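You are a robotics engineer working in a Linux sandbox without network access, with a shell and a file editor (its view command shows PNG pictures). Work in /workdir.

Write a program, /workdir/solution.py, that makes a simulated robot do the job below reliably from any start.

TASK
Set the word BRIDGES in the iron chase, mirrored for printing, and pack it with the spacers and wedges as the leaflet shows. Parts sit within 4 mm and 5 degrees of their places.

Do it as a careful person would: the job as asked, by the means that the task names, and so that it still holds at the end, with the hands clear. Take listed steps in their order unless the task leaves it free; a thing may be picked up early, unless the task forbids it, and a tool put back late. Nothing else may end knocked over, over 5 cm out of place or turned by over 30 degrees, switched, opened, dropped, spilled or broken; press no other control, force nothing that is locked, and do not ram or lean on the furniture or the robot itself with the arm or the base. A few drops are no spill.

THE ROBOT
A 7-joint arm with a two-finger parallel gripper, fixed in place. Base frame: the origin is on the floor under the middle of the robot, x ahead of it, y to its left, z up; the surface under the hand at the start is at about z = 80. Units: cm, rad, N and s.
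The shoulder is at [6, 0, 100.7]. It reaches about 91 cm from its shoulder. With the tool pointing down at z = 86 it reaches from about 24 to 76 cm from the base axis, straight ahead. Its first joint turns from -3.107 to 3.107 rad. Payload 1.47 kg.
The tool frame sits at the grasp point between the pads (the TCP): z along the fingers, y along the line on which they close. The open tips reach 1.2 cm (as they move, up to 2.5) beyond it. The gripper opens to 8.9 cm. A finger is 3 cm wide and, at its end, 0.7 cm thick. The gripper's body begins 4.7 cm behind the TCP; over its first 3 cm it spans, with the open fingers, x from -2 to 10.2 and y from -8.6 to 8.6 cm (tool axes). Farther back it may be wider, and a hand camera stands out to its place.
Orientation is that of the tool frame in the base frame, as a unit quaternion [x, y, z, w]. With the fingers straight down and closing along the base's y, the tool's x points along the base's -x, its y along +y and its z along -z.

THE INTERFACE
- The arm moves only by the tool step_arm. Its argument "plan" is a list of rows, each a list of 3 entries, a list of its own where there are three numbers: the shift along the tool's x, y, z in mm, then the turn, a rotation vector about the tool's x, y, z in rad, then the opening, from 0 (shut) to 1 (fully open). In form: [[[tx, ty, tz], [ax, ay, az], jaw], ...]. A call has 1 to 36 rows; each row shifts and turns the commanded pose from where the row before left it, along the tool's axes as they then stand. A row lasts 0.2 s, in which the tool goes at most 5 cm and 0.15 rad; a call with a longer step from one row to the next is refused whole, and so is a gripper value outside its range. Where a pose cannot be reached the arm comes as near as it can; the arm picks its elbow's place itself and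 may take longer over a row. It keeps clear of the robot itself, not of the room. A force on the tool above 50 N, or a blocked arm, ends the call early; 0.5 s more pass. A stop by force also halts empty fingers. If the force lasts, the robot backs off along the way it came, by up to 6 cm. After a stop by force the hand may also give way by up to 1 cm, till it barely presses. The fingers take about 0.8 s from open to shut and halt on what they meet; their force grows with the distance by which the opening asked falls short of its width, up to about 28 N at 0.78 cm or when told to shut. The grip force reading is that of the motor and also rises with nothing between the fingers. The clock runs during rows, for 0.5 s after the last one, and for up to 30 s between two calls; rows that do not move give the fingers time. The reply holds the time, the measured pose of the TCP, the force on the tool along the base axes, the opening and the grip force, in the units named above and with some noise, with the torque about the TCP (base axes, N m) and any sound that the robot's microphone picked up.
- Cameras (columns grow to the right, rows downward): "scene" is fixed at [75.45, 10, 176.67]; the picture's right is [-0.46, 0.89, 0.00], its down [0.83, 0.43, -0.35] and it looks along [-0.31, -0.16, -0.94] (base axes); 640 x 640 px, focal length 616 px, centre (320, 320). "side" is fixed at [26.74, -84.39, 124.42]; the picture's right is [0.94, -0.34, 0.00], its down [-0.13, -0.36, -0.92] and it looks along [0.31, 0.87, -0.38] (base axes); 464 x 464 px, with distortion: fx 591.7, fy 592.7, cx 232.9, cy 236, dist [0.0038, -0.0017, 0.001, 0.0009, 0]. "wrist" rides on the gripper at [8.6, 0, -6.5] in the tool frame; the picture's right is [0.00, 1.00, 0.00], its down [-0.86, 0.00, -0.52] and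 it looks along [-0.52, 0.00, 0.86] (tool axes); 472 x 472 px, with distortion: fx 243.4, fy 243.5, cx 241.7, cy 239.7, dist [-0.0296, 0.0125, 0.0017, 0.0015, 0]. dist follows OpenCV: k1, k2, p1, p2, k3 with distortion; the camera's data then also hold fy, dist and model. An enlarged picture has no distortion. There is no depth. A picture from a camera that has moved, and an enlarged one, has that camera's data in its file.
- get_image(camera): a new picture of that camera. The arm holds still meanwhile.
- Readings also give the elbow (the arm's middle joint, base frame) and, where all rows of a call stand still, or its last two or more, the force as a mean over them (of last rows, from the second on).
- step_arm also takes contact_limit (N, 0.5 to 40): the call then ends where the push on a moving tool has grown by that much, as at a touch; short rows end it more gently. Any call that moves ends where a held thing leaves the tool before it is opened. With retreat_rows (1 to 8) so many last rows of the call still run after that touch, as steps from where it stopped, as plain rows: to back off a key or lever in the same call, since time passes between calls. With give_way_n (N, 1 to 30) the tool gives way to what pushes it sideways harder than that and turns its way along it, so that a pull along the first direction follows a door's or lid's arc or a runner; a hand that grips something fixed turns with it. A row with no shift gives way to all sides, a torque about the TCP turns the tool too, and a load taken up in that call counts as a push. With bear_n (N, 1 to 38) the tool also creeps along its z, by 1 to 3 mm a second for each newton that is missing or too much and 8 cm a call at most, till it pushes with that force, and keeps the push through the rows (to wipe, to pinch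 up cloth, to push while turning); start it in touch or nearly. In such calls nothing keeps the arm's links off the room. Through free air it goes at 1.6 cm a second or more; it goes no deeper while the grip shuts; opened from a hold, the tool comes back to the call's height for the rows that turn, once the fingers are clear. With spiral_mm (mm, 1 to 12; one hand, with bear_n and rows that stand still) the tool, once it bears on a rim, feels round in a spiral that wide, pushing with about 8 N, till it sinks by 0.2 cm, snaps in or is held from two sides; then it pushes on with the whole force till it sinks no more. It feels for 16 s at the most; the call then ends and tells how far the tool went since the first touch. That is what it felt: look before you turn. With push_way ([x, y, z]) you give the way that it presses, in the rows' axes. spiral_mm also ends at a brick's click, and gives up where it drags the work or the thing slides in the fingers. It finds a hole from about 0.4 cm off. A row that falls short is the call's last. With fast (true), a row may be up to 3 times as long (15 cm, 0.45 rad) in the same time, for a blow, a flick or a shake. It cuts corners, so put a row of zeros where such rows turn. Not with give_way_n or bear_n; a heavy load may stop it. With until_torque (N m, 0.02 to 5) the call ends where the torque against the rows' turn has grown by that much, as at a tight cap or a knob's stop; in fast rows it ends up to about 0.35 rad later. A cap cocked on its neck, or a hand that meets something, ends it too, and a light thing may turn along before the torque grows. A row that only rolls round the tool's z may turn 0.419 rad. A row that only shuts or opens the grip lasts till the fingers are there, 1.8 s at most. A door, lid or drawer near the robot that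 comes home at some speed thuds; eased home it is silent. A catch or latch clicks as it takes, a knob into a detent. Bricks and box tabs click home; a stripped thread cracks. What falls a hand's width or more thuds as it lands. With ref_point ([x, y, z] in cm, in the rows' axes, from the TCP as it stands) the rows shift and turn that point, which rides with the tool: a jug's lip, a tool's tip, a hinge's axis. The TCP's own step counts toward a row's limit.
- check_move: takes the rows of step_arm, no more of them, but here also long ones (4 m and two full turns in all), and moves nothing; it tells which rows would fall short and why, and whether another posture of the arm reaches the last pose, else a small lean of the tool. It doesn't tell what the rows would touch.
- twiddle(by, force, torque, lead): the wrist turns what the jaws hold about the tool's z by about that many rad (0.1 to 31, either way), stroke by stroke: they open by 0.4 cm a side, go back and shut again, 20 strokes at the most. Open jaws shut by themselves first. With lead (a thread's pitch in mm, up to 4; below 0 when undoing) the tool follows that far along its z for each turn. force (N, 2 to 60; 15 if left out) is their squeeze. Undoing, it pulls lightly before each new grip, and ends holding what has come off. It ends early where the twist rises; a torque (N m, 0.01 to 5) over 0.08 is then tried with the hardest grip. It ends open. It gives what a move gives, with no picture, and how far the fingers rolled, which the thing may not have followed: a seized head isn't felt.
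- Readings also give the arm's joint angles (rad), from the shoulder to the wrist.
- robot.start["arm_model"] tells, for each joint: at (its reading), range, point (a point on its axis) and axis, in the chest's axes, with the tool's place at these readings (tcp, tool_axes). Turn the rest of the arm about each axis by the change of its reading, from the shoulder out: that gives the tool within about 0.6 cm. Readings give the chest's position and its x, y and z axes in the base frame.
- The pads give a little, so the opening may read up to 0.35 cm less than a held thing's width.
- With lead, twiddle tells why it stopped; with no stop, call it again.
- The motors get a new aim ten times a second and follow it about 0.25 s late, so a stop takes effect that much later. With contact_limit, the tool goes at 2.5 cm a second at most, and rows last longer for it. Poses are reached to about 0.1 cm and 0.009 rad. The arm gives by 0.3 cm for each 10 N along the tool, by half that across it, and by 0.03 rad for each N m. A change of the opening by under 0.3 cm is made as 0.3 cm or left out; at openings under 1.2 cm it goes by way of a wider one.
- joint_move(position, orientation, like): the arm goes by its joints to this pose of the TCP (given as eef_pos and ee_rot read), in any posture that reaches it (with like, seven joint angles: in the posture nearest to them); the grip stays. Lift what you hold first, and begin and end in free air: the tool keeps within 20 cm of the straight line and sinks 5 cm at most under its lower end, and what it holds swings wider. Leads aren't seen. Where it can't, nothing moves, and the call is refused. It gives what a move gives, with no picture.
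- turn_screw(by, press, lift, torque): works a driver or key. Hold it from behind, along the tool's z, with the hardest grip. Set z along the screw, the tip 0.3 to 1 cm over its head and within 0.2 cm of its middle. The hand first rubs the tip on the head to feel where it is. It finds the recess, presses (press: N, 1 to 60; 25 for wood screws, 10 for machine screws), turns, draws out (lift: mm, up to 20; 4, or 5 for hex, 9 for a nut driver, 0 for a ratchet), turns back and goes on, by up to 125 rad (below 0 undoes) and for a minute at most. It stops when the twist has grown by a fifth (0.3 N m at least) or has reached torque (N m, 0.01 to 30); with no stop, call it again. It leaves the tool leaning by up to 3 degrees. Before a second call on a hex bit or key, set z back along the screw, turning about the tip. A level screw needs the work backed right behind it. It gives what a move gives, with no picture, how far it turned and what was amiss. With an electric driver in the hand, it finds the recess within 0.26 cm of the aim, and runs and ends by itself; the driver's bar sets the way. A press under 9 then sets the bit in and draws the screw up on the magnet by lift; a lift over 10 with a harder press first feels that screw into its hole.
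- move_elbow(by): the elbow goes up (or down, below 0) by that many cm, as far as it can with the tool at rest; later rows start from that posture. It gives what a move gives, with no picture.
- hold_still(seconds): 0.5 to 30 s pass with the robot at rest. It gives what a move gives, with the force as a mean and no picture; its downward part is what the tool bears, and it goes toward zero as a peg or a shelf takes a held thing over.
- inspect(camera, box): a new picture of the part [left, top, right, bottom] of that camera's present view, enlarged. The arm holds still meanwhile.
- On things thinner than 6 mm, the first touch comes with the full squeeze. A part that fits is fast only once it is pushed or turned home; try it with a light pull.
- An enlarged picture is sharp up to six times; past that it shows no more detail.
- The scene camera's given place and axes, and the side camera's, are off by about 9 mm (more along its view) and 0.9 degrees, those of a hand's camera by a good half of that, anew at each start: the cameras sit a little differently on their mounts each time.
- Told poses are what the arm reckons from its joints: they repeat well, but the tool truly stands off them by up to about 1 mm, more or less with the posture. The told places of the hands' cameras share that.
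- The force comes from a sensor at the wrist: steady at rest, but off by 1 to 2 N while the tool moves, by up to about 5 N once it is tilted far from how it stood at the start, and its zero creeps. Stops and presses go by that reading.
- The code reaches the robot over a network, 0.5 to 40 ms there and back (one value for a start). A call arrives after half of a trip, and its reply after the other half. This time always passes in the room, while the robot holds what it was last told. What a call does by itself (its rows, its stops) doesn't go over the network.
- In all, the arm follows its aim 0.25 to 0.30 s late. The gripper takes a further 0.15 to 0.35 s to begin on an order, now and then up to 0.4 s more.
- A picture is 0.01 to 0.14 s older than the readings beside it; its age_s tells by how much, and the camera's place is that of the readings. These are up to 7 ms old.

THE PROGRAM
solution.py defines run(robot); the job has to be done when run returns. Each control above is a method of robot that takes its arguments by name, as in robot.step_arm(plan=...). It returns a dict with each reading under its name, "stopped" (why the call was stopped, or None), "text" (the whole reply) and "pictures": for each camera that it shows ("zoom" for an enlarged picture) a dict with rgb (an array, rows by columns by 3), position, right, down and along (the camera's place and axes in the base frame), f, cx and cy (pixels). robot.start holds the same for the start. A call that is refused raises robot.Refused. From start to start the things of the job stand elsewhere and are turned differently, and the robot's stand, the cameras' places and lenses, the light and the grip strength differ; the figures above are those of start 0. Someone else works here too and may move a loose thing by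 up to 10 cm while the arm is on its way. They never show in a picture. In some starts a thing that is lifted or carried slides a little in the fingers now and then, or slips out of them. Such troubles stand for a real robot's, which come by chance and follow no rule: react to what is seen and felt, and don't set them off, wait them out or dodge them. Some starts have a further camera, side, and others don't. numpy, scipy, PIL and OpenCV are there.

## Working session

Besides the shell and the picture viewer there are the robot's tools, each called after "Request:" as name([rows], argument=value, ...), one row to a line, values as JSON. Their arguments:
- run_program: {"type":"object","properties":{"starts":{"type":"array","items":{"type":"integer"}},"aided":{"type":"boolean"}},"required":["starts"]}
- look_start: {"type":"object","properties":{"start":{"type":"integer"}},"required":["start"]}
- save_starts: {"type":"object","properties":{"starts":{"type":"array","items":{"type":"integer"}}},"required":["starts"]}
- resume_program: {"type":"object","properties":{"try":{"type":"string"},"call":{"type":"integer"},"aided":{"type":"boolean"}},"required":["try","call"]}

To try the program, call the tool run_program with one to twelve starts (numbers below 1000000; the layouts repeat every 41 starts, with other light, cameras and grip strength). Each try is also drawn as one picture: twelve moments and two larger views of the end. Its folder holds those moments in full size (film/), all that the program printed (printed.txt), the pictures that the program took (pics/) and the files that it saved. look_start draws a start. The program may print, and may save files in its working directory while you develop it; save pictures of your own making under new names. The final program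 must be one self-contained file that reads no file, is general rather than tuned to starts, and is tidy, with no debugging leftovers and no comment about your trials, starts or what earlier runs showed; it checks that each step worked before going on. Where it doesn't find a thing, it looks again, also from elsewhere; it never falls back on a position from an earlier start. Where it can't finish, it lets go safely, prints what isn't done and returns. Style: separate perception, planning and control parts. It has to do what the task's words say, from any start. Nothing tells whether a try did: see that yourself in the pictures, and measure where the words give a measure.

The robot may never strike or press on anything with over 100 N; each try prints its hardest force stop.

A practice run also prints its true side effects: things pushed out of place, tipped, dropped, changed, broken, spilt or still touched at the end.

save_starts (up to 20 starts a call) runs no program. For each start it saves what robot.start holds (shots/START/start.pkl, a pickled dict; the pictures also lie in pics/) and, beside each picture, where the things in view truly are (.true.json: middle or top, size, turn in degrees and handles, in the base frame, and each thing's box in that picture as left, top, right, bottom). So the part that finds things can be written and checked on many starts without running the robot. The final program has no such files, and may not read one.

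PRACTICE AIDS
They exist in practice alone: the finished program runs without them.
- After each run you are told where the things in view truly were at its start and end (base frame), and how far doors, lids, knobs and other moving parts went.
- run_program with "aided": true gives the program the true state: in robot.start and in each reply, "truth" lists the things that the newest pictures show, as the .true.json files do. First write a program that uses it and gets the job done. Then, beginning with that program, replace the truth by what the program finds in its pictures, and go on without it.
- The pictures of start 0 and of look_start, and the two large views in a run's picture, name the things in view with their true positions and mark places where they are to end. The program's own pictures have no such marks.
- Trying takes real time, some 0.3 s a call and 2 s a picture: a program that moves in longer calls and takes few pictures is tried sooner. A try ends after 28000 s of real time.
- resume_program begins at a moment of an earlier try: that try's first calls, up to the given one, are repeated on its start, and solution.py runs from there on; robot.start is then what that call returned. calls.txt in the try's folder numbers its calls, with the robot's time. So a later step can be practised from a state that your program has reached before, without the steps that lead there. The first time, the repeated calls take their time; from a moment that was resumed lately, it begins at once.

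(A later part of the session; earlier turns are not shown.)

```bash
cd /workdir; cat src/control.py
```

```text
from arm import *


class Setback(Exception):
    """A step did not work; the job goes on after a new look at the thing that is in doubt."""

    def __init__(self, reason, doubted=None):
        super().__init__(reason)
        self.doubted = doubted


class Mover:
    """Takes the hand, and the part in it, round the things of the scene."""

    def __init__(self, arm, scene):
        self.arm, self.scene = arm, scene
        self.part = self.grip = None

    def body(self):
        """The hand and the part in it, in the tool frame."""
        hand = hand_boxes(self.arm.gap)
        return hand + self.part.shape.boxes.placed(inverse(self.grip.hold)) if self.part else hand

    def follow(self, way, **how):
        """Returns whether the way was free; a part that is no longer in the fingers is a setback."""
        arrived = self.arm.follow(way, **how)
        if self.part:
            self.part.pose = self.arm.tool @ inverse(self.grip.hold)
            if not arrived:
                self.arm.set_gap(0)
            if self.arm.gap < self.grip.width - 0.45:
                lost, self.part = self.part, None
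                self.scene.parts.remove(lost)
                raise Setback(f'the {lost.shape.name} slipped out', lost)
        return arrived

    def go(self, tool, **how):
        return self.follow([stance_of(tool, self.arm.aim[3])], **how)

    def ease_to(self, tool, limit):
        """Goes to a pose unless it touches something; after a touch it tries once more, slowly."""
        return any(self.go(tool, step=step, limit=limit) for step in (0.3, 0.08))

    def shift(self, *shifts, **how):
        """Goes through places that are each given from where the hand is now."""
        return self.follow([self.arm.aim + np.r_[shift, 0, 0, 0] for shift in shifts], **how)

    def rise(self, height):
        """Goes up along the pads."""
        way = way_out(self.arm.tool)
        return self.shift(way * height / way[2], step=1.2)

    def feel(self, way, distance, limit, beyond=0.5):
        """Goes along a way till a touch that is expected after a distance.  Returns how far it went."""
        start = self.arm.tool[:3, 3]

        def left():
            return distance - way @ (self.arm.tool[:3, 3] - start)

        if distance > 0.7:
            self.shift(way * (distance - 0.5), step=0.25, limit=limit + 2)
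        for _ in range(3):
            if self.shift(way * (left() + beyond), step=0.06, limit=limit) or left() < 0.22:
                break
        return distance - left()

    def travel(self, goal, then=()):
        """Goes to a stance by a free route, if there is one from whose end the stances in then are in reach."""
        bench = self.scene.bench
        level = (bench.chase.pose[2, 3] if bench else TABLE) + (3.3 if self.part else 5)
        ways = routes(self.arm.aim, goal, self.body(), self.scene.obstacles(self.part), level)
        for way in itertools.islice(ways, 3):
            if self.arm.can_follow([*way, *then]):
                if not self.follow(way, step=3.0 if self.part else 4.5):
                    raise Setback(f'the arm was stopped: {self.arm.reply["stopped"]}')
                return True
        return False

    def unwind(self):
        """Takes the arm's plain posture, high over the near part of the table."""
        hub = np.array([40, 0, TABLE + 36, 0, 0, 0])
        for lean, heading in itertools.product((0, 0.5, 1), (0, self.arm.aim[3])):
            if self.travel(hub + [0, 0, 0, heading, 0, -lean]) and self.arm.unwind(hub):
                return

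    def get_ready(self):
        """Shuts the fingers, which frees the camera's view, and goes up to the plain posture."""
        self.arm.opening = 0
        self.shift(Z * max(TABLE + 34 - self.arm.aim[2], 0))
        self.unwind()


class Scout:
    """Takes the wrist camera about and has the scene brought up to date."""

    def __init__(self, mover):
        self.mover, self.arm, self.scene = mover, mover.arm, mover.scene
        self.lens = Lens(self.arm.robot.start['pictures']['wrist'], self.arm.tool)
        self.chance = np.random.default_rng(0)
        self.misses = 0     # surveys in a row that have left a part unknown

    def snap(self, point, radius):
        """A view of the surroundings of a point from where the hand is."""
        local = carry(inverse(self.arm.tool @ self.lens.mount), point)
        half = np.clip(radius / local[2] * self.lens.focal, 45, self.lens.size.min() / 2)
        middle = np.clip(local[:2] / local[2] * self.lens.focal + self.lens.centre, half, self.lens.size - half)
        picture = self.arm.picture('wrist', [*(middle - half), *(middle + half)])
        return View(picture, self.arm.tool, self.arm.gap, self.lens)

    def aim_at(self, point, way, distance, headings=None, over=None):
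        """Brings the camera to where it sees a point along about a way, with the hand over a height."""
        if headings is None:
            headings = [self.arm.aim[3], *np.radians([-135, -90, -45, 0, 45, 90, 135])]
        obstacles = self.scene.obstacles()
        if over:
            obstacles += Boxes.spanning((-100, 200, -150, 150, 0, over - 1.5))
        stances = viewpoints(point, way, distance, headings, self.lens.mount, self.arm.aim, self.mover.body(),
                             obstacles, self.scene.blockers_at(point))
        return any(self.mover.travel(stance) for stance in itertools.islice(stances, 0, 24, 4))

    def look(self, point, ways, distance, radius, **how):
        """Views of a point along those of the ways that the arm can manage."""
        return [self.snap(point, radius) for way in ways if self.aim_at(point, way, distance, **how)]

    def take_stock(self):
        """Finds the bench and the parts, and calibrates the camera on them."""
        views = self.find_bench()
        views += self.survey_all()
        recalibrate(self.scene.bench, self.scene.parts, views)

    def find_bench(self):
        """Finds and measures the board, the chase and the leaflet, if need be from other places.  Returns the views."""
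        for shift in (0 * X, -5 * X + 9 * Y, 4 * X - 9 * Y):
            self.scene.bench, self.lens.mount = None, self.lens.told
            views = self.overview(shift)
            if self.scene.bench and self.measure_chase(views):
                return views
        raise Setback('the board with the chase was not found')

    def overview(self, shift):
        """Looks over the table from high up, strip by strip, until the bench is found.  Returns the views."""
        scene, views = self.scene, []
        self.mover.get_ready()
        scene.clutter = Boxes.spanning((25, 200, -150, 150, 0, TABLE + 24))
        for x, ys in ((58, (-22, 0, 22)), (48, (40, 0, -40)), (68, (-30, 0, 30))):
            for y in ys:
                views += self.look(shift + [x, y, TABLE], [-Z], 42, np.inf, headings=[0.0], over=TABLE + 30)
            bench = find_bench(views, TABLE) if views else None
            if bench and min(thing.match for thing in vars(bench).values()) > LIKELY:
                scene.bench, scene.clutter = bench, Boxes()
                break
        return views

    def measure_chase(self, views):
        """Looks at the chase from all sides, and calibrates the camera on it.  Returns whether that worked."""
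        bench, middle = self.scene.bench, self.scene.bench.chase.centre
        for heading, way, distance in ((90, (0.1, 0, -1), 30), (90, (0.2, -0.55, -1), 21), (90, (0.1, 0.25, -1), 21),
                                       (0, (0.5, 0, -1), 22), (0, (0.05, 0, -1), 22), (-90, (0.1, -0.25, -1), 21),
                                       (-90, (0.2, 0.55, -1), 21), (-90, (0.1, 0, -1), 30)):
            views += self.look(middle, [way], distance, 13.5, headings=[np.radians(heading)], over=bench.table + 8)
        calibrate(bench, views)
        return bench.chase.match >= LIKELY

    def sweep(self, middle, half_size, spacing, distance):
        """Views from over an area, back and forth; and whole pictures from there too, as long as no part is known."""
        bench, views, wide = self.scene.bench, [], []
        xs, ys = (np.linspace(-half, half, int(np.ceil(2 * half / spacing - 0.4)) + 1) for half in half_size)
        headings, over = ([0.0], 29) if distance > 30 else (None, 10)
        for k, y in enumerate(ys if self.arm.aim[1] < middle[1] else ys[::-1]):
            for x in xs[::-1 if k % 2 else 1]:
                point = np.array([middle[0] + x, middle[1] + y, bench.chase.pose[2, 3]])
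                if self.aim_at(point, -Z, distance, headings, bench.table + over):
                    views.append(self.snap(point, 0.55 * distance))
                    wide += [] if self.scene.parts else [self.snap(point, np.inf)]
        return views, wide

    def survey(self, middle, half_size, spacing, distance):
        """Looks an area over for the parts that are not known; while none is, also for other things that stand tall.

        Returns the views.
        """
        scene, bench = self.scene, self.scene.bench
        views, wide = self.sweep(middle, half_size, spacing, distance)
        if not views:
            return views
        for part in [part for part in scene.parts if not scene.in_chase(part)]:
            scene.confirm(part, views)
        plan = Plan(views, middle, np.array(half_size) + 0.3 * distance, bench.table, bench.leaflet.solid)
        found, litter = find_parts(without(PARTS, scene.parts), views, plan, bench, scene.parts, self.misses)
        scene.parts += found
        self.misses = self.misses + 1 if without(PARTS, scene.parts) else 0
        if wide:
            scene.litter, scene.clutter = litter, find_clutter(wide, bench, scene.parts)
        return views

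    def survey_all(self):
        """Surveys the board and the table round it, from other places each time."""
        shift = self.chance.uniform(-4, 4, 3) if self.scene.parts else 0
        return self.survey(self.scene.bench.chase.centre + shift, (14, 40), 15, 38)

    def search_round(self, point):
        """Surveys the surroundings of a point from nearer by."""
        self.survey(point + self.chance.uniform(-1.5, 1.5, 3), (8, 8), 9, 27)

    def close_views(self, part):
        """Views of a part from either side; a letter that is not upright is seen from before and behind."""
        out = unit(part.centre * [1, 1, 0])
        side = 0.4 * np.cross(Z, out)
        ways = [0.35 * out + side - Z, 0.1 * out - side - Z]
        if part.shape.kind == 'letter' and part.pose[2, 2] < 0.5:
            face = unit(part.pose[:3, 2 if part.pose[2, 2] > -0.5 else 0] * [1, 1, 0])
            ways = [0.8 * face - Z, -0.8 * face - Z, 0.4 * np.cross(Z, face) - Z]
        return self.look(part.centre, ways, 17 + part.shape.radius, 5.5 + 0.7 * part.shape.radius)

    def examine(self, part, open_shapes):
        """Looks closely at a part and its neighbours.  It may turn out to be another of the open shapes, or gone."""
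        scene, views = self.scene, self.close_views(part)
        if not views:
            raise Setback(f'there is no view of the {part.shape.name}')
        best = recognise(part, [shape for shape in open_shapes if shape.kind == 'letter'], views, scene)
        if best.match < LIKELY:
            scene.parts.remove(part)
            raise Setback(f'the {part.shape.name} is not where it was', part)
        for other in scene.others(part):
            if other.shape is best.shape is not part.shape:
                other.shape = part.shape
        part.adopt(best)
        for other in scene.others(part):
            if other.boxes.gaps(part.boxes, 4).min() < 4 and not scene.in_chase(other):
                scene.confirm(other, views)
        return views

    def check_forme(self, slots):
        """Looks at the chase and at all that is in it, and into the slots of parts that are not known."""
        scene, bench, side = self.scene, self.scene.bench, np.sign(self.arm.aim[3])
        ways = [(0.5, -0.25 * side, -1), (0.03, 0.25 * side, -1)]
        views = self.look(bench.chase.centre + 1.5 * Z, ways, 21, 14)
        if not scene.refit_chase(views):
            wide = self.look(bench.chase.centre, ways, 38, np.inf, over=bench.table + 29)
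            found = find_chase(wide, bench.board) if wide else None
            if not found or found.match < LIKELY:
                raise Setback('the chase is not to be seen')
            scene.move_chase(Thing(CHASE, shifted(found.pose, Z * (bench.chase.pose[2, 3] - found.pose[2, 3]))))
            views = self.look(bench.chase.centre + 1.5 * Z, ways, 21, 14)
            scene.refit_chase(views)
        for part in [part for part in scene.parts if scene.in_chase(part, 1)]:
            scene.confirm(part, views)
        scene.trim_chase(views)
        for slot in slots:
            if slot.shape in without(PARTS, scene.parts):
                guess = track(Thing(slot.shape, bench.chase.pose @ slot.place), views, scene.blockers(), bench, 1)
                scene.parts += choose([guess], [slot.shape], scene.parts, bench, 0.5)

    def check_place(self, part, views):
        """Takes a last look at a part from just over it, and fits it anew in that and earlier views."""
        view, blockers = self.snap(part.centre, 4 + part.shape.radius), self.scene.blockers(part)
        part.adopt(track(part, [*views, view], blockers, self.scene.bench))
        if judge(Thing(part.shape, part.pose), [view], blockers, 0.1).match < DOUBTFUL:
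            self.scene.parts.remove(part)
            raise Setback(f'the {part.shape.name} is no longer there', part)

    def check_hold(self):
        """Looks at the part in the fingers and at what lies under it.  Returns the view."""
        part, grip = self.mover.part, self.mover.grip
        view = self.snap(part.centre, np.inf if part.shape.radius > 3 or self.scene.in_chase(part, 3) else 6)
        part.adopt(fit_held(part, view, self.arm.gap))
        grip.hold = inverse(part.pose) @ self.arm.tool
        return view


class Handler:
    """Takes, puts, turns over and pushes the parts."""

    def __init__(self, mover, scout):
        self.mover, self.scout, self.arm, self.scene = mover, scout, mover.arm, mover.scene
        self.slides = 0     # how many times in a row a part has seemed to slide too far in the fingers

    def pick(self, part, grips, views):
        """Lifts a part with the first of the grips that the arm can reach.  Returns False if there is none."""
        for grip in itertools.islice(grips, 6):
            tool = part.pose @ grip.frame @ grip.hold
            back = way_out(tool) * (3 + np.ptp(part.boxes.corners()[..., 2]) / 4)
            if self.mover.travel(stance_of(shifted(tool, back)), [stance_of(tool)]):
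                self.arm.set_gap(grip.opening)
                self.scout.check_place(part, views)
                wanted = part.pose @ grip.frame @ grip.hold
                if np.linalg.norm((wanted - tool)[:3, 3]) < 0.5:
                    tool = squared(wanted, tool)
                self.mover.go(shifted(tool, back))
                self.lift(part, grip, tool)
                return True
        return False

    def lift(self, part, grip, tool):
        """Takes the open fingers down to a pose round a part, shuts them, checks their gap and goes up."""
        mover, arm, name = self.mover, self.arm, part.shape.name
        if not mover.ease_to(tool, 4):
            raise Setback(f'the fingers met something beside the {name}', part)
        if not -0.45 < arm.set_gap(0) - grip.width < max(0.3, grip.opening - grip.width - 0.9):
            arm.set_gap(grip.opening)
            raise Setback(f'the fingers did not close on the {name} as they should', part)
        mover.part, mover.grip = part, replace(grip, hold=inverse(pinched(part, arm.tool, grip)) @ arm.tool)
        mover.shift(3 * Z, step=1.0)

    def let_go(self, play):
        """Opens the fingers by a play and takes them up off the part."""
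        self.mover.part = None
        self.arm.set_gap(max(self.arm.gap, self.mover.grip.width) + play)
        self.mover.rise(3.2)

    def touch_down(self, landings):
        """Lowers the part in the fingers onto a free spot, in one of the landings.  Returns whether it could."""
        mover, part, grip = self.mover, self.mover.part, self.mover.grip
        poses = (pose for landing in landings
                 for pose in itertools.islice(free_spots(part, grip, landing, self.scene), 0, 24, 6))
        for pose in itertools.islice(poses, 16):
            if mover.travel(stance_of(shifted(pose @ grip.hold, 2.5 * Z)), [stance_of(pose @ grip.hold)]):
                mover.feel(-Z, 2.5, 2)
                return True
        return False

    def put_down(self):
        """Puts the part in the fingers on a free spot, or else on what is under it."""
        part = self.mover.part
        self.scout.check_hold()
        if not self.touch_down(landing for _, landing in landings(part, [self.mover.grip])):
            self.mover.feel(-Z, part.boxes.lowest() - self.scene.bench.table, 2)
        part.pose = settled(part)
        self.let_go(1.2)

    def roll_over(self):
        """Sets the lying spacer in the fingers on one edge and tips it upright with the upper finger."""
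        mover, part = self.mover, self.mover.part
        mover.grip.opening = mover.grip.width + 0.3
        if not self.touch_down(rolled_landings(part)):
            return self.put_down()
        way = -unit(self.arm.tool[:3, 2] * [1, 1, 0])
        mover.part = None
        self.arm.set_gap(mover.grip.opening)
        mover.shift(0.5 * way + 0.28 * Z, 1.5 * way + 0.4 * Z, step=0.1)
        mover.shift(2.5 * Z, step=0.5)
        part.pose = settled(part, np.cross(Z, way) * (np.pi / 2 - ROLL))

    def free_hand(self):
        """Goes up, and puts down what is in the fingers."""
        self.mover.rise(3)
        if self.mover.part:
            self.put_down()

    def set_in(self, slot):
        """Takes the part in the fingers into the chase, up against its neighbour, and lets it go."""
        mover, part, chase, planned = self.mover, self.mover.part, self.scene.bench.chase, self.mover.grip.hold
        if not mover.travel(stance_of(self.tool_at_entry(slot, 3.0))):
            raise Setback(f'there is no way to the place of the {slot.name}')
        if not self.scene.refit_chase([self.scout.check_hold()], part):
            raise Setback('the chase is not where it was', chase)
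        self.judge_slide(slot, planned)
        self.enter(slot)
        if np.any(slot.slide):
            self.slide_home(slot)
        if not slot.drop:
            mover.feel(-Z, part.pose[2, 3] - chase.pose[2, 3] - CHASE_FLOOR, 2)
        part.pose = shifted(part.pose, -Z * slot.drop)
        self.let_go(0.5)

    def judge_slide(self, slot, planned):
        """A part that has slid too far is a setback.  If it seems so time after time, touch alone has to guide it."""
        self.slides = 0 if slot.allows(planned, self.mover.grip.hold) else self.slides + 1
        if self.slides > 3:
            self.mover.grip.hold, self.slides = planned, 0
        elif self.slides:
            raise Setback(f'the {slot.name} has slid in the fingers')

    def tool_at_entry(self, slot, height, offset=(0, 0)):
        """The tool pose that has the part in the fingers at a height over its slot's entry."""
        return self.scene.bench.chase.pose @ slot.on_way_in(height, offset) @ self.mover.grip.hold

    def enter(self, slot):
        """Lowers the part in the fingers at its slot's entry; after a touch, a little to either side of that."""
        across = np.cross(Z, slot.slide)[:2] if np.any(slot.slide) else Y[:2]
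        for offset in (0, 0.2, -0.2):
            self.mover.go(self.tool_at_entry(slot, 3.0, offset * across))
            if self.mover.ease_to(self.tool_at_entry(slot, slot.dip, offset * across), 2.5):
                return
            self.mover.shift(Z * 0.8)
        raise Setback(f'something is in the way of the {slot.name}', self.scene.bench.chase)

    def slide_home(self, slot):
        """Slides the part in the fingers from the entry till it touches its neighbour, and levels it there."""
        mover, way = self.mover, self.scene.bench.chase.pose[:3, :3] @ slot.slide
        mover.feel(way, -np.dot(slot.entry, slot.slide[:2]), 1.3, slot.overrun)
        if slot.tilt:
            end = mover.part.pose[:3, 3] + way * slot.shape.size[0] / 2
            level = turned_about(pose_of(self.arm.aim), end, np.cross(way, Z) * slot.tilt)
            mover.go(level, step=0.1, turn=0.01, limit=3)
            mover.shift(-0.1 * way, step=0.05, limit=2)

    def fingertips_over(self, tools, height):
        """Brings the shut fingers over one of some poses, and returns that one."""
        self.arm.set_gap(0)
        for tool in sorted(tools, key=lambda tool: abs(stance_of(tool)[3] - self.arm.aim[3])):
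            if self.mover.travel(stance_of(shifted(tool, height * Z))):
                return tool
        raise Setback('there is no way for the fingertips')

    def snug(self, part, slot):
        """Presses a wedge down, or pushes another part up to its place.  Returns False if the fingers don't fit."""
        if slot.shape.kind == 'wedge':
            self.press(part, max(slot.error(part, self.scene.bench.chase)[0][2], 0))
            return True
        plan = push_plan(part, slot, self.scene)
        if plan:
            self.push(part, *plan)
        return bool(plan)

    def press(self, part, proud):
        """Presses on the knob of a wedge that stands proud of its place."""
        self.fingertips_over(fingertip_poses(carry(part.pose, Z * part.shape.size[2]), self.scene.bench.chase), 1)
        gone = self.mover.feel(-Z, 1 + proud, 6)
        part.pose = shifted(part.pose, -Z * np.clip(gone - 1, 0, proud))
        self.mover.rise(2.5)

    def push(self, part, spot, way, run_up, distance):
        """Lowers the fingertips at a spot and pushes a part along a way till it is stopped."""
        mover, chase = self.mover, self.scene.bench.chase
        if not mover.ease_to(self.fingertips_over(fingertip_poses(spot, chase), 2.2), 3):
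            raise Setback(f'the fingers met something beside the {part.shape.name}', chase)
        gone = mover.feel(way, run_up + distance, 1.2, 0.35)
        part.pose = shifted(part.pose, way * np.clip(gone - run_up, 0, max(distance, 0)))
        mover.shift(-0.5 * way, -0.5 * way + 2.5 * Z, step=1.2)

    def drag(self, part):
        """Slides a part that cannot be gripped into the open, with the fingertips bearing on its top."""
        plan = drag_plan(part, self.scene)
        if not plan:
            self.scene.parts.remove(part)
            raise Setback(f'the {part.shape.name} cannot be taken', part)
        tool, shift = plan
        self.fingertips_over([tool], 1.5)
        self.mover.feel(-Z, 1.5, 2, 1.5)
        self.mover.shift(shift, step=0.12, bear=3)
        self.mover.rise(3)
        part.pose = shifted(part.pose, shift)
```

```bash
cd /workdir; sed -n 1,330p src/detect.py
```

```text
from vision import *
# ======================================================================================
# Perception: finding the parts
# ======================================================================================

DIRECTIONS = 8                                  # of edges, that a search tells apart
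REACHES = [0.3, 0.25, 0.2, 0.15, 0.1, 0.08]     # at which a fit seeks a part's edges, round after round
SURE, LIKELY, DOUBTFUL = 0.6, 0.35, 0.2         # grades of a thing's match with the pictures


def direction_maps(tones):
    """How clearly an edge of each direction passes within a pixel."""
    tones = cv2.GaussianBlur(tones, (0, 0), 0.7)
    level = cv2.blur(tones[..., 0], (7, 7))[..., None] + 25
    gx, gy = (cv2.Sobel(tones, -1, *order) / (4 * level) for order in ((1, 0), (0, 1)))
    cosine, sine, power = (gy * gy - gx * gx).sum(2), -2 * (gx * gy).sum(2), (gx * gx + gy * gy).sum(2) + 1e-9
    clear = power / (power + 0.04 ** 2 + 0.7 * cv2.blur(power, (7, 7)))
    maps = [clear * np.maximum((cosine * np.cos(a) + sine * np.sin(a)) / power, 0) ** 2
            for a in (2 * np.pi * k / DIRECTIONS for k in range(DIRECTIONS))]
    return np.array([0.7 * cv2.dilate(m, np.ones((3, 3), np.uint8)) + 0.7 * m for m in np.float32(maps)])


class Patch:
    """The surroundings of a point in one view, resampled to cell cm a pixel."""

    def __init__(self, view, point, radius, cell):
        self.view, self.point, self.cell, self.half = view, point, cell, int(radius / cell) + 2
        self.middle, self.zoom = view.project(point), view.scale(point) * cell
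        self.rgb = self.cut(np.float32(view.rgb))

    def cut(self, image):
        """The patch's part of an image that has the view's size."""
        fine = int(np.ceil(self.zoom))
        side = 2 * self.half + 1
        corner = self.middle - self.zoom * (self.half + 0.5 - 0.5 / fine)
        warp = np.c_[np.eye(2) * self.zoom / fine, corner]
        cut = cv2.warpAffine(image, warp, (side * fine,) * 2, flags=cv2.INTER_LINEAR | cv2.WARP_INVERSE_MAP,
                             borderMode=cv2.BORDER_REPLICATE)
        return cv2.resize(cut, (side, side), interpolation=cv2.INTER_AREA)

    def pixels(self, points):
        return (self.view.project(points) - self.middle) / self.zoom + self.half

    def cells(self, points):
        """The flat indices of the pixels that points fall on."""
        column, row = np.moveaxis(np.clip(np.rint(self.pixels(points)), 0, 2 * self.half).astype(np.int32), -1, 0)
        return row * (2 * self.half + 1) + column

    def colours(self):
        return colour_maps(self.rgb / self.view.lens.white, self.cell)

    def gains(self):
        """What a mark of each direction and colour gains at each pixel; nothing where the view is blind."""
        maps = np.r_[direction_maps(tones_of(self.rgb)) - 0.3, self.colours() - 0.8]
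        return (maps * (self.cut(self.view.clear()) > 0.99)).astype(np.float32)


def rests_of(shape, disorder):
    """Tilts in which a shape may rest: upright (disorder 0), lying or leaning a little (1), or anyhow (2)."""
    small = shape.radius < 3
    if disorder == 0:
        return spin([0 * Z])
    if disorder == 1:
        rests = [way * np.pi / 2 for way in (X, -X)][:1 if shape.symmetric else 2]
        if small:
            rests += [Y * np.pi / 2, -Y * np.pi / 2, X * np.pi]
            rests += [spin(Z * k * np.pi / 4) @ X * lean for lean in (0.25, 0.52) for k in range(8)]
        else:
            rests += [X * 0.45, -X * 0.45, Y * 0.8 / shape.radius, -Y * 0.8 / shape.radius]
        return spin(rests)
    pitches = np.arange(0 if shape.symmetric else -4, 5) * (0.34 if small else 0.8 / shape.radius)
    full = np.pi if shape.kind == 'spacer' else 2 * np.pi
    return np.array([spin(Y * pitch) @ spin(X * roll) for pitch in pitches
                     for roll in np.linspace(0, full, int(full * np.cos(pitch) / 0.35) + 1, endpoint=False)])


def attitudes(shape, cell, disorder):
    """The rests of a shape up to a disorder, each turned all the way round."""
    rotations = []
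    for level in range(disorder + 1):
        turn = np.pi if shape.symmetric and not level else 2 * np.pi
        yaws = np.linspace(0, turn, int(turn * shape.radius / (3 * cell)) + 1, endpoint=False)
        rotations.append((spin(np.outer(yaws, Z))[:, None] @ rests_of(shape, level)).reshape(-1, 3, 3))
    return np.concatenate(rotations)


def search_scores(marks, poses, shifts, patch, gains):
    """What marks gain in a patch at each shift (rows) of each pose (columns)."""
    turns = poses[:, :3, :3].transpose(0, 2, 1)
    points, ways = marks.points @ turns + poses[:, None, :3, 3], marks.ways @ turns
    towards = np.einsum('hij,hi->hj', poses[:, :3, :3], unit(patch.view.eye[:3, 3] - poses[:, :3, 3]))
    facing = np.einsum('mki,hi->hmk', marks.normals, towards).max(2)
    weights = np.float32(marks.weights * (facing > np.where(marks.colours < 0, 0.03, 0.25)))
    way = patch.pixels(points + 0.01 * ways) - patch.pixels(points)
    direction = np.rint(np.arctan2(way[..., 1], way[..., 0]) / np.pi * DIRECTIONS).astype(np.int32) % DIRECTIONS
    cells = np.where(marks.colours < 0, direction, DIRECTIONS + marks.colours) * gains[0].size + patch.cells(points)
    moves, table = patch.cells(patch.point + shifts) - patch.cells(patch.point), gains.ravel()
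    return np.array([np.einsum('hm,hm->h', table.take(cells + move, mode='clip'), weights) for move in moves])


def buried(shape, poses, shifts, blockers):
    """At which shifts (rows) of which poses (columns) a shape would have its middle in a blocker."""
    middles = np.round(poses[:, :3, 3] + poses[:, :3, 2] * shape.size[2] / 2, 1)
    middles, which = np.unique(middles, axis=0, return_inverse=True)
    depths = blockers.distances((shifts[:, None] + middles).reshape(-1, 3)).min(1, initial=1)
    return depths.reshape(len(shifts), -1)[:, which.ravel()] < 0.2


def search(shape, rotations, places, span, patches, keep, blockers=Boxes()):
    """The likeliest poses of a shape that rests at the height of one of the places, its middle within span of it.

    Patches are pairs of a patch and its gains.  The poses that are kept differ in their rotation.
    """
    marks = shape.marks[::max(1, len(shape.marks.points) // 110)]
    share = shape.marks.weights.sum() / marks.weights.sum()
    lows = (shape.boxes.corners().reshape(-1, 3) @ rotations[:, 2].T).min(0)
    feet = -np.c_[rotations[:, :2, 2] * shape.size[2] / 2, lows]
    poses = make_pose(places[:, None] + feet, rotations).reshape(-1, 4, 4)
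    steps = np.arange(-span, span + 1e-6, 2 * patches[0][0].cell)
    shifts = grid(steps, steps, 0)
    scores = np.hstack([np.where(buried(shape, lot, shifts, blockers), -np.inf,
                                 sum(search_scores(marks, lot, shifts, patch, gains) for patch, gains in patches))
                        for lot in lots_of(poses, 600)])
    best = []
    for _ in range(keep):
        shift, which = np.unravel_index(np.argmax(scores), scores.shape)
        evidence = scores[shift, which] * share / len(patches)
        best.append(Thing(shape, shifted(poses[which], shifts[shift]), 0, evidence))
        scores[:, np.einsum('hij,ij->h', poses[:, :3, :3], poses[which, :3, :3]) > 2.85] = -np.inf
    return best


def best_views(views, point, radius, count, blockers):
    """The views that show most of the surroundings of a point."""
    ring = point + grid([-radius, 0, radius], [-radius, 0, radius], 1.3)
    shares = np.array([view.shows(ring, blockers).mean() if view.frames(point) else 0 for view in views])
    order = np.argsort(-shares - 1e-3 * np.array([view.scale(point) for view in views]))
    return [views[i] for i in order[:count] if shares[i] > 0.4]


def judge(thing, views, blockers, tolerance=0.06):
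    """Sets how well the pictures bear a thing out: as a share (match) and as a sum (evidence)."""
    sums = np.zeros((2, 2))
    for view in views:
        seen, marks = showing(view, thing, blockers)
        edges, faces = marks[seen & (marks.colours < 0)], marks[seen & (marks.colours >= 0)]
        if len(edges.points) > 5:
            slack = max(tolerance * view.scale(thing.centre), 0.9)
            _, offsets, strength = view.edges_near(edges, 1.7 * slack)
            sums[0] += edges.weights @ (strength * np.exp(-0.5 * (offsets / slack) ** 2)), edges.weights.sum()
        if len(faces.points):
            patch = Patch(view, thing.centre, 1.3 * thing.shape.radius + 1.5, max(tolerance, 0.08))
            colours = patch.colours().reshape(GREEN + 1, -1)
            sums[1] += faces.weights @ colours[faces.colours, patch.cells(faces.points)], faces.weights.sum()
    unseen = np.maximum(3 - sums[:, 1], 0)
    edge_share, colour_share = (sums[:, 0] + [0, 0.8] * unseen) / (sums[:, 1] + unseen)
    thing.match = edge_share * colour_share
    thing.evidence = (sums[:, 0] - [0.3, 0.8] * sums[:, 1]).sum() / max(len(views), 1)
    return thing


def refine(thing, views, blockers, doubt=1.0):
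    """Fits a thing in all six ways, starting doubt times a search step off at most, and judges it."""
    lean = 0.25 * doubt * np.array([1, 2.5 / max(thing.shape.radius, 2.5)])
    reaches = REACHES[0 if doubt > 0.5 else 2:]
    return judge(fit(thing, views, reaches, [0.5, 0.5, 0.4 * doubt, *lean, 0.15], blockers), views, blockers)


def levelled(thing, views, blockers, bench, doubt):
    """A thing that lies nearly flat, fitted as lying quite flat on what is under it; else None."""
    axis = np.argmax(np.abs(thing.pose[2, :3]))
    up = thing.pose[:3, axis] * np.sign(thing.pose[2, axis])
    flat = Thing(thing.shape, turned_about(thing.pose, thing.centre, rotvec_of(swing(up, Z))))
    levels = bench.levels(thing.centre, thing.shape.radius, blockers)
    sink = min((flat.boxes.lowest() - level for level in levels), key=abs)
    if up[2] < 0.98 or abs(sink) > 0.6:
        return None
    flat.pose = shifted(flat.pose, -Z * sink)
    spread = np.r_[np.where(np.arange(3) == axis, 0.04, 0.5), np.where(np.arange(3) == axis, 0.15, 0)]
    return judge(fit(flat, views, REACHES[0 if doubt > 0.5 else 2:], spread, blockers), views, blockers)


def track(thing, views, blockers, bench, doubt=0.4):
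    """Fits a thing anew.  It is taken to lie flat unless the views speak against that."""
    free = refine(thing, views, blockers, doubt)
    flats = [levelled(start, views, blockers, bench, doubt) for start in (thing, free)]
    return max([free, *filter(None, flats)], key=lambda t: t.match - 0.11 * (t is free))


class Plan:
    """Lays views onto level planes over an area of the table."""
    CELL = 0.2

    def __init__(self, views, middle, half_size, table, blockers):
        self.corner = np.array(middle[:2]) - half_size
        self.shape = tuple(int(2 * half / self.CELL) for half in half_size)
        self.views, self.table, self.clear = views, table, [view.clear(blockers) > 0 for view in views]

    def total(self, images, height):
        """The sum of images, one for each view, on the plane at a height over the table."""
        total = np.zeros(self.shape + images[0].shape[2:], np.float32)
        for image, view in zip(images, self.views):
            plane = np.c_[Y * self.CELL, X * self.CELL, np.r_[self.corner, self.table + height] - view.eye[:3, 3]]
            warp = np.c_[view.focal * X, view.focal * Y, [*view.centre, 1]] @ view.eye[:3, :3].T @ plane
            frame = grid([0, view.size[0]], [0, view.size[1]], 1) @ np.linalg.inv(warp).T
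            frame = frame[:, :2] / np.maximum(frame[:, 2:], 1e-6)
            (left, top), (right, bottom) = np.clip([frame.min(0), frame.max(0)], 0, self.shape[::-1]).astype(int)
            if right > left and bottom > top:
                part = total[top:bottom, left:right]
                part += cv2.warpPerspective(image, warp @ [[1, 0, left], [0, 1, top], Z], part.shape[1::-1],
                                            flags=cv2.INTER_LINEAR | cv2.WARP_INVERSE_MAP)
        return total

    def points(self, where, heights):
        """The points of the chosen cells, at their heights over the table."""
        places = self.corner + self.CELL * np.argwhere(where)
        return np.c_[places, self.table + np.broadcast_to(heights, self.shape)[where]]

    def coloured(self, colour, heights):
        """Points at some heights that most views show in a colour."""
        images = [np.dstack([colour_maps(blurred(view.rgb, 1) / view.lens.white, 0.1)[colour] * clear, clear])
                  for view, clear in zip(self.views, self.clear)]
        polls = {height: cv2.split(self.total(images, height)) for height in heights}
        return np.concatenate([self.points(votes > 0.5 * np.maximum(count, 1), height)
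                               for height, (votes, count) in polls.items()])

    def raised(self, grain, heights, fewest, shading):
        """Points where the views agree about details of a grain (cm) far better at a height than on the table."""
        details = [self.detail(view, clear, grain, shading) for view, clear in zip(self.views, self.clear)]
        result, best = np.zeros(self.shape), np.maximum(self.agreement(details, 0, grain)[0] + 0.25, 0.5)
        for height in heights:
            agreement, count = self.agreement(details, height, grain)
            better = (agreement > best) & (count > fewest - 0.5)
            result[better], best[better] = height, agreement[better]
        return self.points(ndimage.binary_opening(result > 0, np.ones((3, 3))), result)

    def detail(self, view, clear, grain, shading):
        """Local contrast in brightness (weighted by shading) and hue, its square, and where the view is clear."""
        blur = grain * view.focal / (view.eye[2, 3] - self.table)
        fine, coarse = (tones_of(blurred(view.rgb, k * blur))[..., ::2] for k in (1, 2.7))
        detail = (fine - coarse) * np.float32([shading, 1]) / (coarse[..., :1] + 25)
        power = cv2.GaussianBlur((detail ** 2).sum(2), (0, 0), 2.7 * blur)
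        detail *= (clear / np.sqrt(power + (0.005 + 0.007 * shading) ** 2))[..., None]
        return np.dstack([detail, (detail ** 2).sum(2), clear])

    def agreement(self, details, height, grain):
        """How well the views' details correlate on the plane at a height, and how many views show each cell."""
        first, second, squares, count = cv2.split(self.total(details, height))
        shared = first ** 2 + second ** 2 - squares
        possible = np.maximum(count - 1, 0) * (squares + 0.15 * count) + 1e-3
        shared, possible = (cv2.GaussianBlur(m, (0, 0), 3.5 * grain / self.CELL) for m in (shared, possible))
        return shared / possible, count


def tiles(points, spacing, fewest):
    """The middles of the squares of a grid that hold at least so many of the points."""
    if not len(points):
        return points
    squares = np.rint(points[:, :2] / spacing)
    squares, which, counts = np.unique(squares, axis=0, return_inverse=True, return_counts=True)
    return np.c_[squares * spacing, np.bincount(which.ravel(), points[:, 2]) / counts][counts >= fewest]


def apart_from(points, boxes, distance):
    """Those of the points that are over a distance from all the boxes."""
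    lots = lots_of(points, 2000)
    return np.concatenate([lot[boxes.distances(lot).min(1, initial=np.inf) > distance] for lot in lots])


def proposals(shapes, spots, views, bench, blockers, disorder, tries):
    """Fitted and judged poses of shapes of about one size, from a search round each spot."""
    radius = max(shape.radius for shape in shapes)
    cell = search_cell(shapes[0])
    rotations = {shape: attitudes(shape, cell, disorder) for shape in shapes}
    rough = {shape: [] for shape in shapes}
    for spot in spots:
        chosen = best_views(views, spot, min(radius, 4), 3 if disorder else 4, blockers)
        patches = [Patch(view, spot, 1.1 * radius + 24 * cell, cell) for view in chosen]
        patches = [(patch, patch.gains()) for patch in patches]
        places = grid(*spot[:2], bench.levels(spot, radius, blockers))
        for shape in shapes if patches else ():
            rough[shape] += search(shape, rotations[shape], places, 12 * cell, patches, 2 + disorder, blockers)
    found = []
    for things in rough.values():
        kept = []
        for thing in sorted(things, key=lambda t: -t.evidence):
            if len(kept) < tries and not any(alike(thing, other, 0.5, 0.25) for other in kept):
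                kept.append(thing)
        for thing in kept:
            found.append(refine(thing, best_views(views, thing.centre, min(radius, 4), 5, blockers), blockers))
    return found


def search_cell(shape):
    """The size of a pixel in the patches in which a shape is sought."""
    return 0.1 if shape.radius < 3 else 0.16


def alike(a, b, distance, angle):
    return (np.linalg.norm(a.centre - b.centre) < distance
            and np.linalg.norm(rotvec_of(a.pose[:3, :3].T @ b.pose[:3, :3])) < angle)


def choose(things, wanted, known, bench, least, perched=SURE):
    """The best things among the wanted shapes that overlap nothing.

    They need a match of least, and of perched as well if they do not touch the bench.
    """
    wanted, chosen = list(wanted), []
    for thing in sorted(things, key=lambda t: -t.evidence):
        overlaps = thing.boxes.gaps(bench.boxes + boxes_of(known + chosen), 0).min() < -0.35
        rests = thing.boxes.gaps(bench.boxes, 1).min() < 0.45
        if thing.shape in wanted and not overlaps and thing.match > max(least, 0 if rests else perched):
            wanted.remove(thing.shape)
            chosen.append(thing)
    return chosen


def without(shapes, things):
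    """The shapes that are left when one is taken away for each of the things."""
    shapes = list(shapes)
    for thing in things:
        shapes.remove(thing.shape)
    return shapes


def righted(thing):
    """A spacer is the same upside down: gives it the pose in which its z points up."""
    if thing.shape.kind == 'spacer' and thing.pose[2, 2] < -0.5:
        thing.pose = thing.pose @ make_pose(Z * thing.shape.size[2], spin(X * np.pi))
```

```bash
cd /workdir; sed -n 330,605p src/detect.py
```

```text
        thing.pose = thing.pose @ make_pose(Z * thing.shape.size[2], spin(X * np.pi))
    return thing


def recognise(part, letters, views, scene):
    """What close views show at a part's place: the part, or one of the letters that it may be mistaken for."""
    blockers = scene.blockers(part)
    offsets = np.arange(-9, 10) * 0.55 if part.shape.radius > 3 else [0]    # only its ends tell a long part's place
    starts = [Thing(part.shape, part.pose @ make_pose(offset * X)) for offset in offsets]
    rivals = [refine(start, views, blockers) for start in starts + [part.turned()] * (not part.shape.symmetric)]
    shapes = {part.shape, *letters} if part.shape.kind == 'letter' else {part.shape}
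    for disorder in (0, 1):
        sure = max(rival.match for rival in rivals) > SURE
        if not (sure and (part.pose[2, 2] > 0.7 if disorder else len(shapes) == 1)):
            rivals += proposals(list(shapes), [part.centre], views, scene.bench, blockers, disorder, 2 + 3 * disorder)
    return righted(track(max(rivals, key=lambda thing: thing.evidence), views, blockers, scene.bench))


def fit_held(part, view, gap):
    """A part between the pads stays put, or sinks and turns between them; it seldom slides any other way.

    The fits have a little play across the pads for the camera's own errors; that is taken out again.
    """
    closing, up = view.tool[:3, 1], way_out(view.tool)
    pads = make_pose(carry(view.tool, Z * (tip_reach(gap) - 0.4)), np.array([np.cross(closing, up), closing, up]).T)
    held = inverse(pads) @ part.pose

    def trial(sink, turn, reaches, spread):
        start = Thing(part.shape, pads @ make_pose(-sink * Z, spin(turn * Y)) @ held)
        fitted = fit(start, [view], reaches, [spread[0], 0.08, spread[1], 0, spread[2], 0.015], frame=pads)
        return judge(fitted, [view], Boxes())

    def slide_of(thing):
        slide = inverse(pads) @ thing.pose @ inverse(held)
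        return make_pose(slide[:3, 3] * (X + Z), spin(rotvec_of(slide[:3, :3]) * Y))

    best = trial(0, 0, [0.15, 0.1], (0.03, 0.05, 0.01))
    sunk = [trial(sink, turn, [0.25, 0.15, 0.1], (0.06, 0.2, 0.06))
            for sink in (0, 0.25, 0.5) for turn in (0, -0.1, 0.1)]
    sunk = max((thing for thing in sunk if slide_of(thing)[2, 3] < 0.12), key=lambda t: t.match, default=best)
    for rival, gain in ((sunk, 0.06), (trial(0, 0, [0.7, 0.5, 0.35, 0.25, 0.15, 0.1], (0.5, 0.5, 0.15)), 0.2)):
        best = rival if rival.match > max(best.match + gain, LIKELY) else best
    return replace(best, pose=pads @ slide_of(best) @ held)


def find_parts(wanted, views, plan, bench, known, misses=0):
    """The wanted shapes that the views show, and the raised points that nothing accounts for.

    The more searches have missed a part, the more readily it is believed to lie on top of others.
    """
    raised = plan.raised(0.11, np.arange(0.25, 6.6, 0.25), 3, 1.0)
    seeds = {'letter': raised, 'spacer': plan.coloured(RED, (1.4, 3, 5)), 'wedge': plan.coloured(BRASS, (1.4, 3, 5))}
    found = []
    for disorder, least in enumerate((SURE, 0.52, LIKELY)):
        for group in ([LONG_WEDGE], [SHORT_WEDGE], [LONG_SPACER], [SHORT_SPACER], LETTERS):
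            missing = without(wanted, found)
            shapes = [shape for shape in group if shape in missing]
            if shapes:
                taken = boxes_of(known + found)
                points = apart_from(seeds[shapes[0].kind], taken + bench.boxes if group is LETTERS else taken, 0.8)
                spots = tiles(points, 24 * search_cell(shapes[0]), 6)
                blockers = bench.solid + solids_of(known + found)
                things = proposals(shapes, spots, views, bench, blockers, disorder, 14 if disorder else 6)
                chosen = choose(things, missing, known + found, bench, least, perched=SURE - 0.06 * misses)
                found += map(righted, chosen)
    return found, apart_from(raised, boxes_of(known + found) + bench.boxes, 1.0)


# ======================================================================================
# Perception: the bench and the scene
# ======================================================================================

LENS_SPREAD = [0.5, 0.5, 0.5, 0.012, 0.012, 0.012]      # how far the camera may be off its told place on the hand
FIRST_SPREAD = [1, 1, 0.7, 0, 0, 0.03]                  # how far the chase may be off as long as the camera is
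CHASE_SPREAD = [0.3, 0.3, 0, 0, 0, 0.03]                # how far it may have slid and turned between two looks


def find_clutter(views, bench, parts):
    """Boxes round whatever else stands tall near the board."""
    plan = Plan(views, bench.chase.centre, (28, 58), bench.table, bench.leaflet.solid)
    points = plan.raised(0.25, np.arange(0.5, 13, 0.5), 4, 0.3)
    points = apart_from(points[points[:, 2] > bench.table + 3], bench.leaflet.boxes, 2.5)
    known = boxes_of(parts + [bench.chase]).distances(points * [1, 1, 0] + Z * (bench.table + 2))
    tops = tiles(points[known.min(1, initial=np.inf) > 3], 2, 30)
    return Boxes.spanning(*[(x - 2.2, x + 2.2, y - 2.2, y + 2.2, bench.table, z + 2) for x, y, z in tops])


def find_large(shape, views, places, yaws, cell, blockers=Boxes()):
    """A large upright thing that stands near one of the places, turned by about one of the yaws."""
    middle = places.mean(0)
    patches = [Patch(view, middle, np.ptp(places, axis=0).max() + 2 * shape.radius, cell) for view in views]
    patches = [(patch, patch.gains()) for patch in patches]
    rough = [search(shape, spin([Z * yaw]), places, 0, patches, 1)[0] for yaw in yaws]
    reaches = cell * np.array([4, 3, 2, 1.5, 1, 0.6])
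    fitted = [judge(fit(thing, views, reaches, [2, 2, 0.3, 0, 0, 0.08], blockers), views, blockers, cell)
              for thing in sorted(rough, key=lambda t: -t.evidence)[:3]]
    return max(fitted, key=lambda t: t.evidence)


def find_chase(views, board):
    """The likeliest place of the chase on the board."""
    places = carry(board.pose, grid(np.arange(-24, 24.1, 0.8), np.arange(-9, 9.1, 0.8), BOARD.size[2]))
    return find_large(CHASE, views, places, yaw_of(board.pose) + np.arange(-0.6, 0.61, 0.075), 0.35)


def find_bench(views, table):
    """The board, the chase on it and the leaflet behind it, or None.  Their y axes point away from the robot."""
    green = Plan(views, (60, 0), (35, 70), table, Boxes()).coloured(GREEN, [BOARD.size[2]])
    if len(green) < 2000:
        return None
    places = np.median(green, axis=0) + grid(np.arange(-9, 9.1, 1.5), np.arange(-18, 18.1, 1.5), -BOARD.size[2])
    board = find_large(BOARD, views, places, -np.pi / 2 + np.arange(-0.5, 0.51, 0.05), 0.6)
    places = carry(board.pose, grid(np.arange(-15, 15.1), np.arange(6, 22.1), 0))
    leaflet = find_large(LEAFLET, views, places, yaw_of(board.pose) + np.arange(-0.3, 0.31, 0.05), 0.4)
    return Bench(find_chase(views, board), board, leaflet)


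def fit_mount(chase, views):
    """Fits the chase together with the camera's place on the hand.  Its parallel edges call for several starts."""
    lens, steps, best = views[0].lens, np.arange(-3, 4) * 0.55, (Thing(CHASE, chase.pose, 0), views[0].lens.told)
    spreads = {'spread': FIRST_SPREAD, 'lens_spread': LENS_SPREAD}
    for shift in sorted(grid(steps, steps, [-0.9, 0, 0.9]), key=np.linalg.norm):
        lens.mount = shifted(lens.told, shift)
        start = Thing(CHASE, shifted(chase.pose, views[0].tool[:3, :3] @ shift))
        fitted = judge(fit(start, views, [1, 0.7, 0.5, 0.3, 0.2], **spreads), views, Boxes(), 0.1)
        best = max(best, (fitted, lens.mount), key=lambda pair: pair[0].match)
        if fitted.match > 0.84:
            break
    chase, lens.mount = best
    return fit(chase, views, [0.3, 0.2, 0.12, 0.1], **spreads)


def calibrate(bench, views):
    """Fits the chase, the camera's place on the hand and its colour cast, then the rest of the bench."""
    lens, bench.chase = views[0].lens, fit_mount(bench.chase, views)
    floor = carry(bench.chase.pose, grid([-6, 0, 6], [-2, 2], CHASE_FLOOR))
    white = np.median(np.concatenate([sample(view.rgb, view.project(floor))[view.shows(floor)] for view in views]), 0)
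    lens.white = np.float32(white / white.mean())
    judge(bench.chase, views, Boxes(), 0.1)
    fit_bench(bench, views)


def best_fit(thing, moves, views, reaches, spread, blockers, tolerance):
    """The best fit from a thing's pose and from poses beside it, as parallel edges may catch a single fit."""
    starts = [thing] + [Thing(thing.shape, thing.pose @ move) for move in moves]
    fits = [judge(fit(start, views, reaches, spread, blockers), views, blockers, tolerance) for start in starts]
    return max(fits, key=lambda fitted: fitted.match + 0.04 * (fitted is fits[0]))


def fit_bench(bench, views):
    """Fits the board and the leaflet, at the height that the chase gives."""
    spread, blockers = [1, 1, 0, 0, 0, 0.03], bench.chase.solid
    moves = [make_pose(y * Y, spin(yaw * Z)) for y in (-1.2, -0.8, -0.4, 0.6) for yaw in (-0.02, 0, 0.02)]
    for thing in (bench.board, bench.leaflet):
        thing.pose[2, 3] = bench.chase.pose[2, 3] - BOARD.size[2]
        rough = fit(thing, views, [1.6, 1.2, 0.8, 0.5], spread, blockers)
        thing.pose = best_fit(rough, moves, views, [0.6, 0.4, 0.3, 0.2], spread, blockers, 0.15).pose


def recalibrate(bench, parts, views):
    """Fits the camera's place on the hand once more, together with the chase and the parts round it."""
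    things, spreads = [bench.chase, *parts], [FIRST_SPREAD] + [[0.5, 0.5, 0.5, 0.05, 0.05, 0.05]] * len(parts)
    fitted = fit_together(things, [thing.pose for thing in things], spreads, LENS_SPREAD, views, [0.4, *REACHES],
                          solids_of([bench.board, bench.leaflet]))
    for thing, other in zip(things, fitted):
        thing.pose = other.pose
    fit_bench(bench, views)


@dataclass
class Bench:
    """The things that stay: the table, the board, the chase and the leaflet."""
    chase: Thing
    board: Thing
    leaflet: Thing

    @property
    def table(self):
        return self.board.pose[2, 3]

    @property
    def boxes(self):
        top = Boxes.spanning((0, 200, -150, 150, self.table - 5, self.table))
        return top + boxes_of([self.chase, self.board, self.leaflet])

    @property
    def solid(self):
        return solids_of([self.chase, self.board, self.leaflet])

    def levels(self, spot, reach, blockers):
        """The heights on which a thing at a spot could rest: the bench's, and the tops of the blockers there."""
        levels = []
        for thing, half, level in ((self.chase, np.array(CHASE_ROOM) / 2, self.chase.pose[2, 3] + CHASE_FLOOR),
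                                   (self.board, np.array(BOARD.size[:2]) / 2, self.chase.pose[2, 3])):
            outside = (np.abs(carry(inverse(thing.pose), spot)[:2]) - half).max()
            if outside < 2:
                levels.append(level)
            if outside < -2 - reach * (thing is self.board):
                break
        else:
            levels.append(self.table)
        tops = blockers.tops()
        near = blockers.distances(np.c_[np.tile(spot[:2], (len(tops), 1)), tops]).diagonal() < 0.8
        for top in tops[near & (tops < self.table + 5)]:
            levels += [top] * bool(np.abs(top - levels).min() > 0.35)
        return levels


@dataclass
class Scene:
    """What is believed to stand where."""
    bench: Bench = None
    parts: list = field(default_factory=list)
    clutter: Boxes = Boxes()
    litter: np.ndarray = field(default_factory=lambda: np.zeros((0, 3)))    # raised points that are no known thing

    def others(self, part):
        return [other for other in self.parts if other is not part]

    def obstacles(self, but=None):
        """All that the hand has to keep clear of."""
        return self.clutter + (self.bench.boxes + boxes_of(self.others(but)) if self.bench else Boxes())

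    def blockers(self, but=None):
        """All that may block a view."""
        return self.bench.solid + solids_of(self.others(but)) if self.bench else Boxes()

    def blockers_at(self, point):
        """What could hide a point, leaving out the parts right at it."""
        far = [part for part in self.parts if part.boxes.distances(point[None]).min() > 2]
        return self.bench.leaflet.solid + solids_of(far) if self.bench else Boxes()

    def in_chase(self, part, margin=0.0):
        """Whether a part's middle is over the chase's floor, or within a margin of it."""
        offset = carry(inverse(self.bench.chase.pose), part.centre)
        return (np.abs(offset[:2]) < np.array(CHASE_ROOM) / 2 + margin).all()

    def confirm(self, part, views):
        """Fits a part anew in those views that show it, and forgets it if they show that it is gone."""
        blockers = self.blockers(part)
        views = best_views(views, part.centre, min(part.shape.radius, 3), 4, blockers)
        if len(views) > 1:
            fitted = track(part, views, blockers, self.bench)
            if fitted.match < SURE:
                fitted = max(fitted, recognise(part, [], views, self), key=lambda t: t.match - 0.1 * (t is not fitted))
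            if fitted.match > LIKELY:
                part.adopt(fitted)
            elif fitted.match > DOUBTFUL:
                part.match = fitted.match
            else:
                self.parts.remove(part)

    def refit_chase(self, views, held=None):
        """Fits the chase anew, as one with the parts in it.  Returns whether it is still about where it was."""
        inside = [part for part in self.others(held) if self.in_chase(part)]
        forme, blockers = forme_of(self.bench.chase, inside), solids_of([p for p in self.parts if p not in inside])
        near, far = (judge(fit(forme, views, reaches, CHASE_SPREAD, blockers), views, blockers)
                     for reaches in (REACHES[3:], [0.4, *REACHES]))
        fitted = Thing(CHASE, (far if far.match > near.match + 0.02 else near).pose)
        if judge(fitted, views, solids_of(self.parts)).match > LIKELY:
            self.move_chase(fitted, held)
        return fitted.match > LIKELY

    def trim_chase(self, views):
        """Fits the chase alone, round the parts in it."""
        moves = [make_pose(0.3 * way) for way in (X, -X, Y, -Y)]
        fitted = best_fit(self.bench.chase, moves, views, REACHES[3:], CHASE_SPREAD, solids_of(self.parts), 0.06)
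        if fitted.match > LIKELY:
            self.bench.chase.adopt(fitted)

    def move_chase(self, fitted, held=None):
        """Takes the chase to a new place, and the parts in it along."""
        for part in self.others(held):
            if self.in_chase(part):
                part.pose = fitted.pose @ inverse(self.bench.chase.pose) @ part.pose
        self.bench.chase.adopt(fitted)
```

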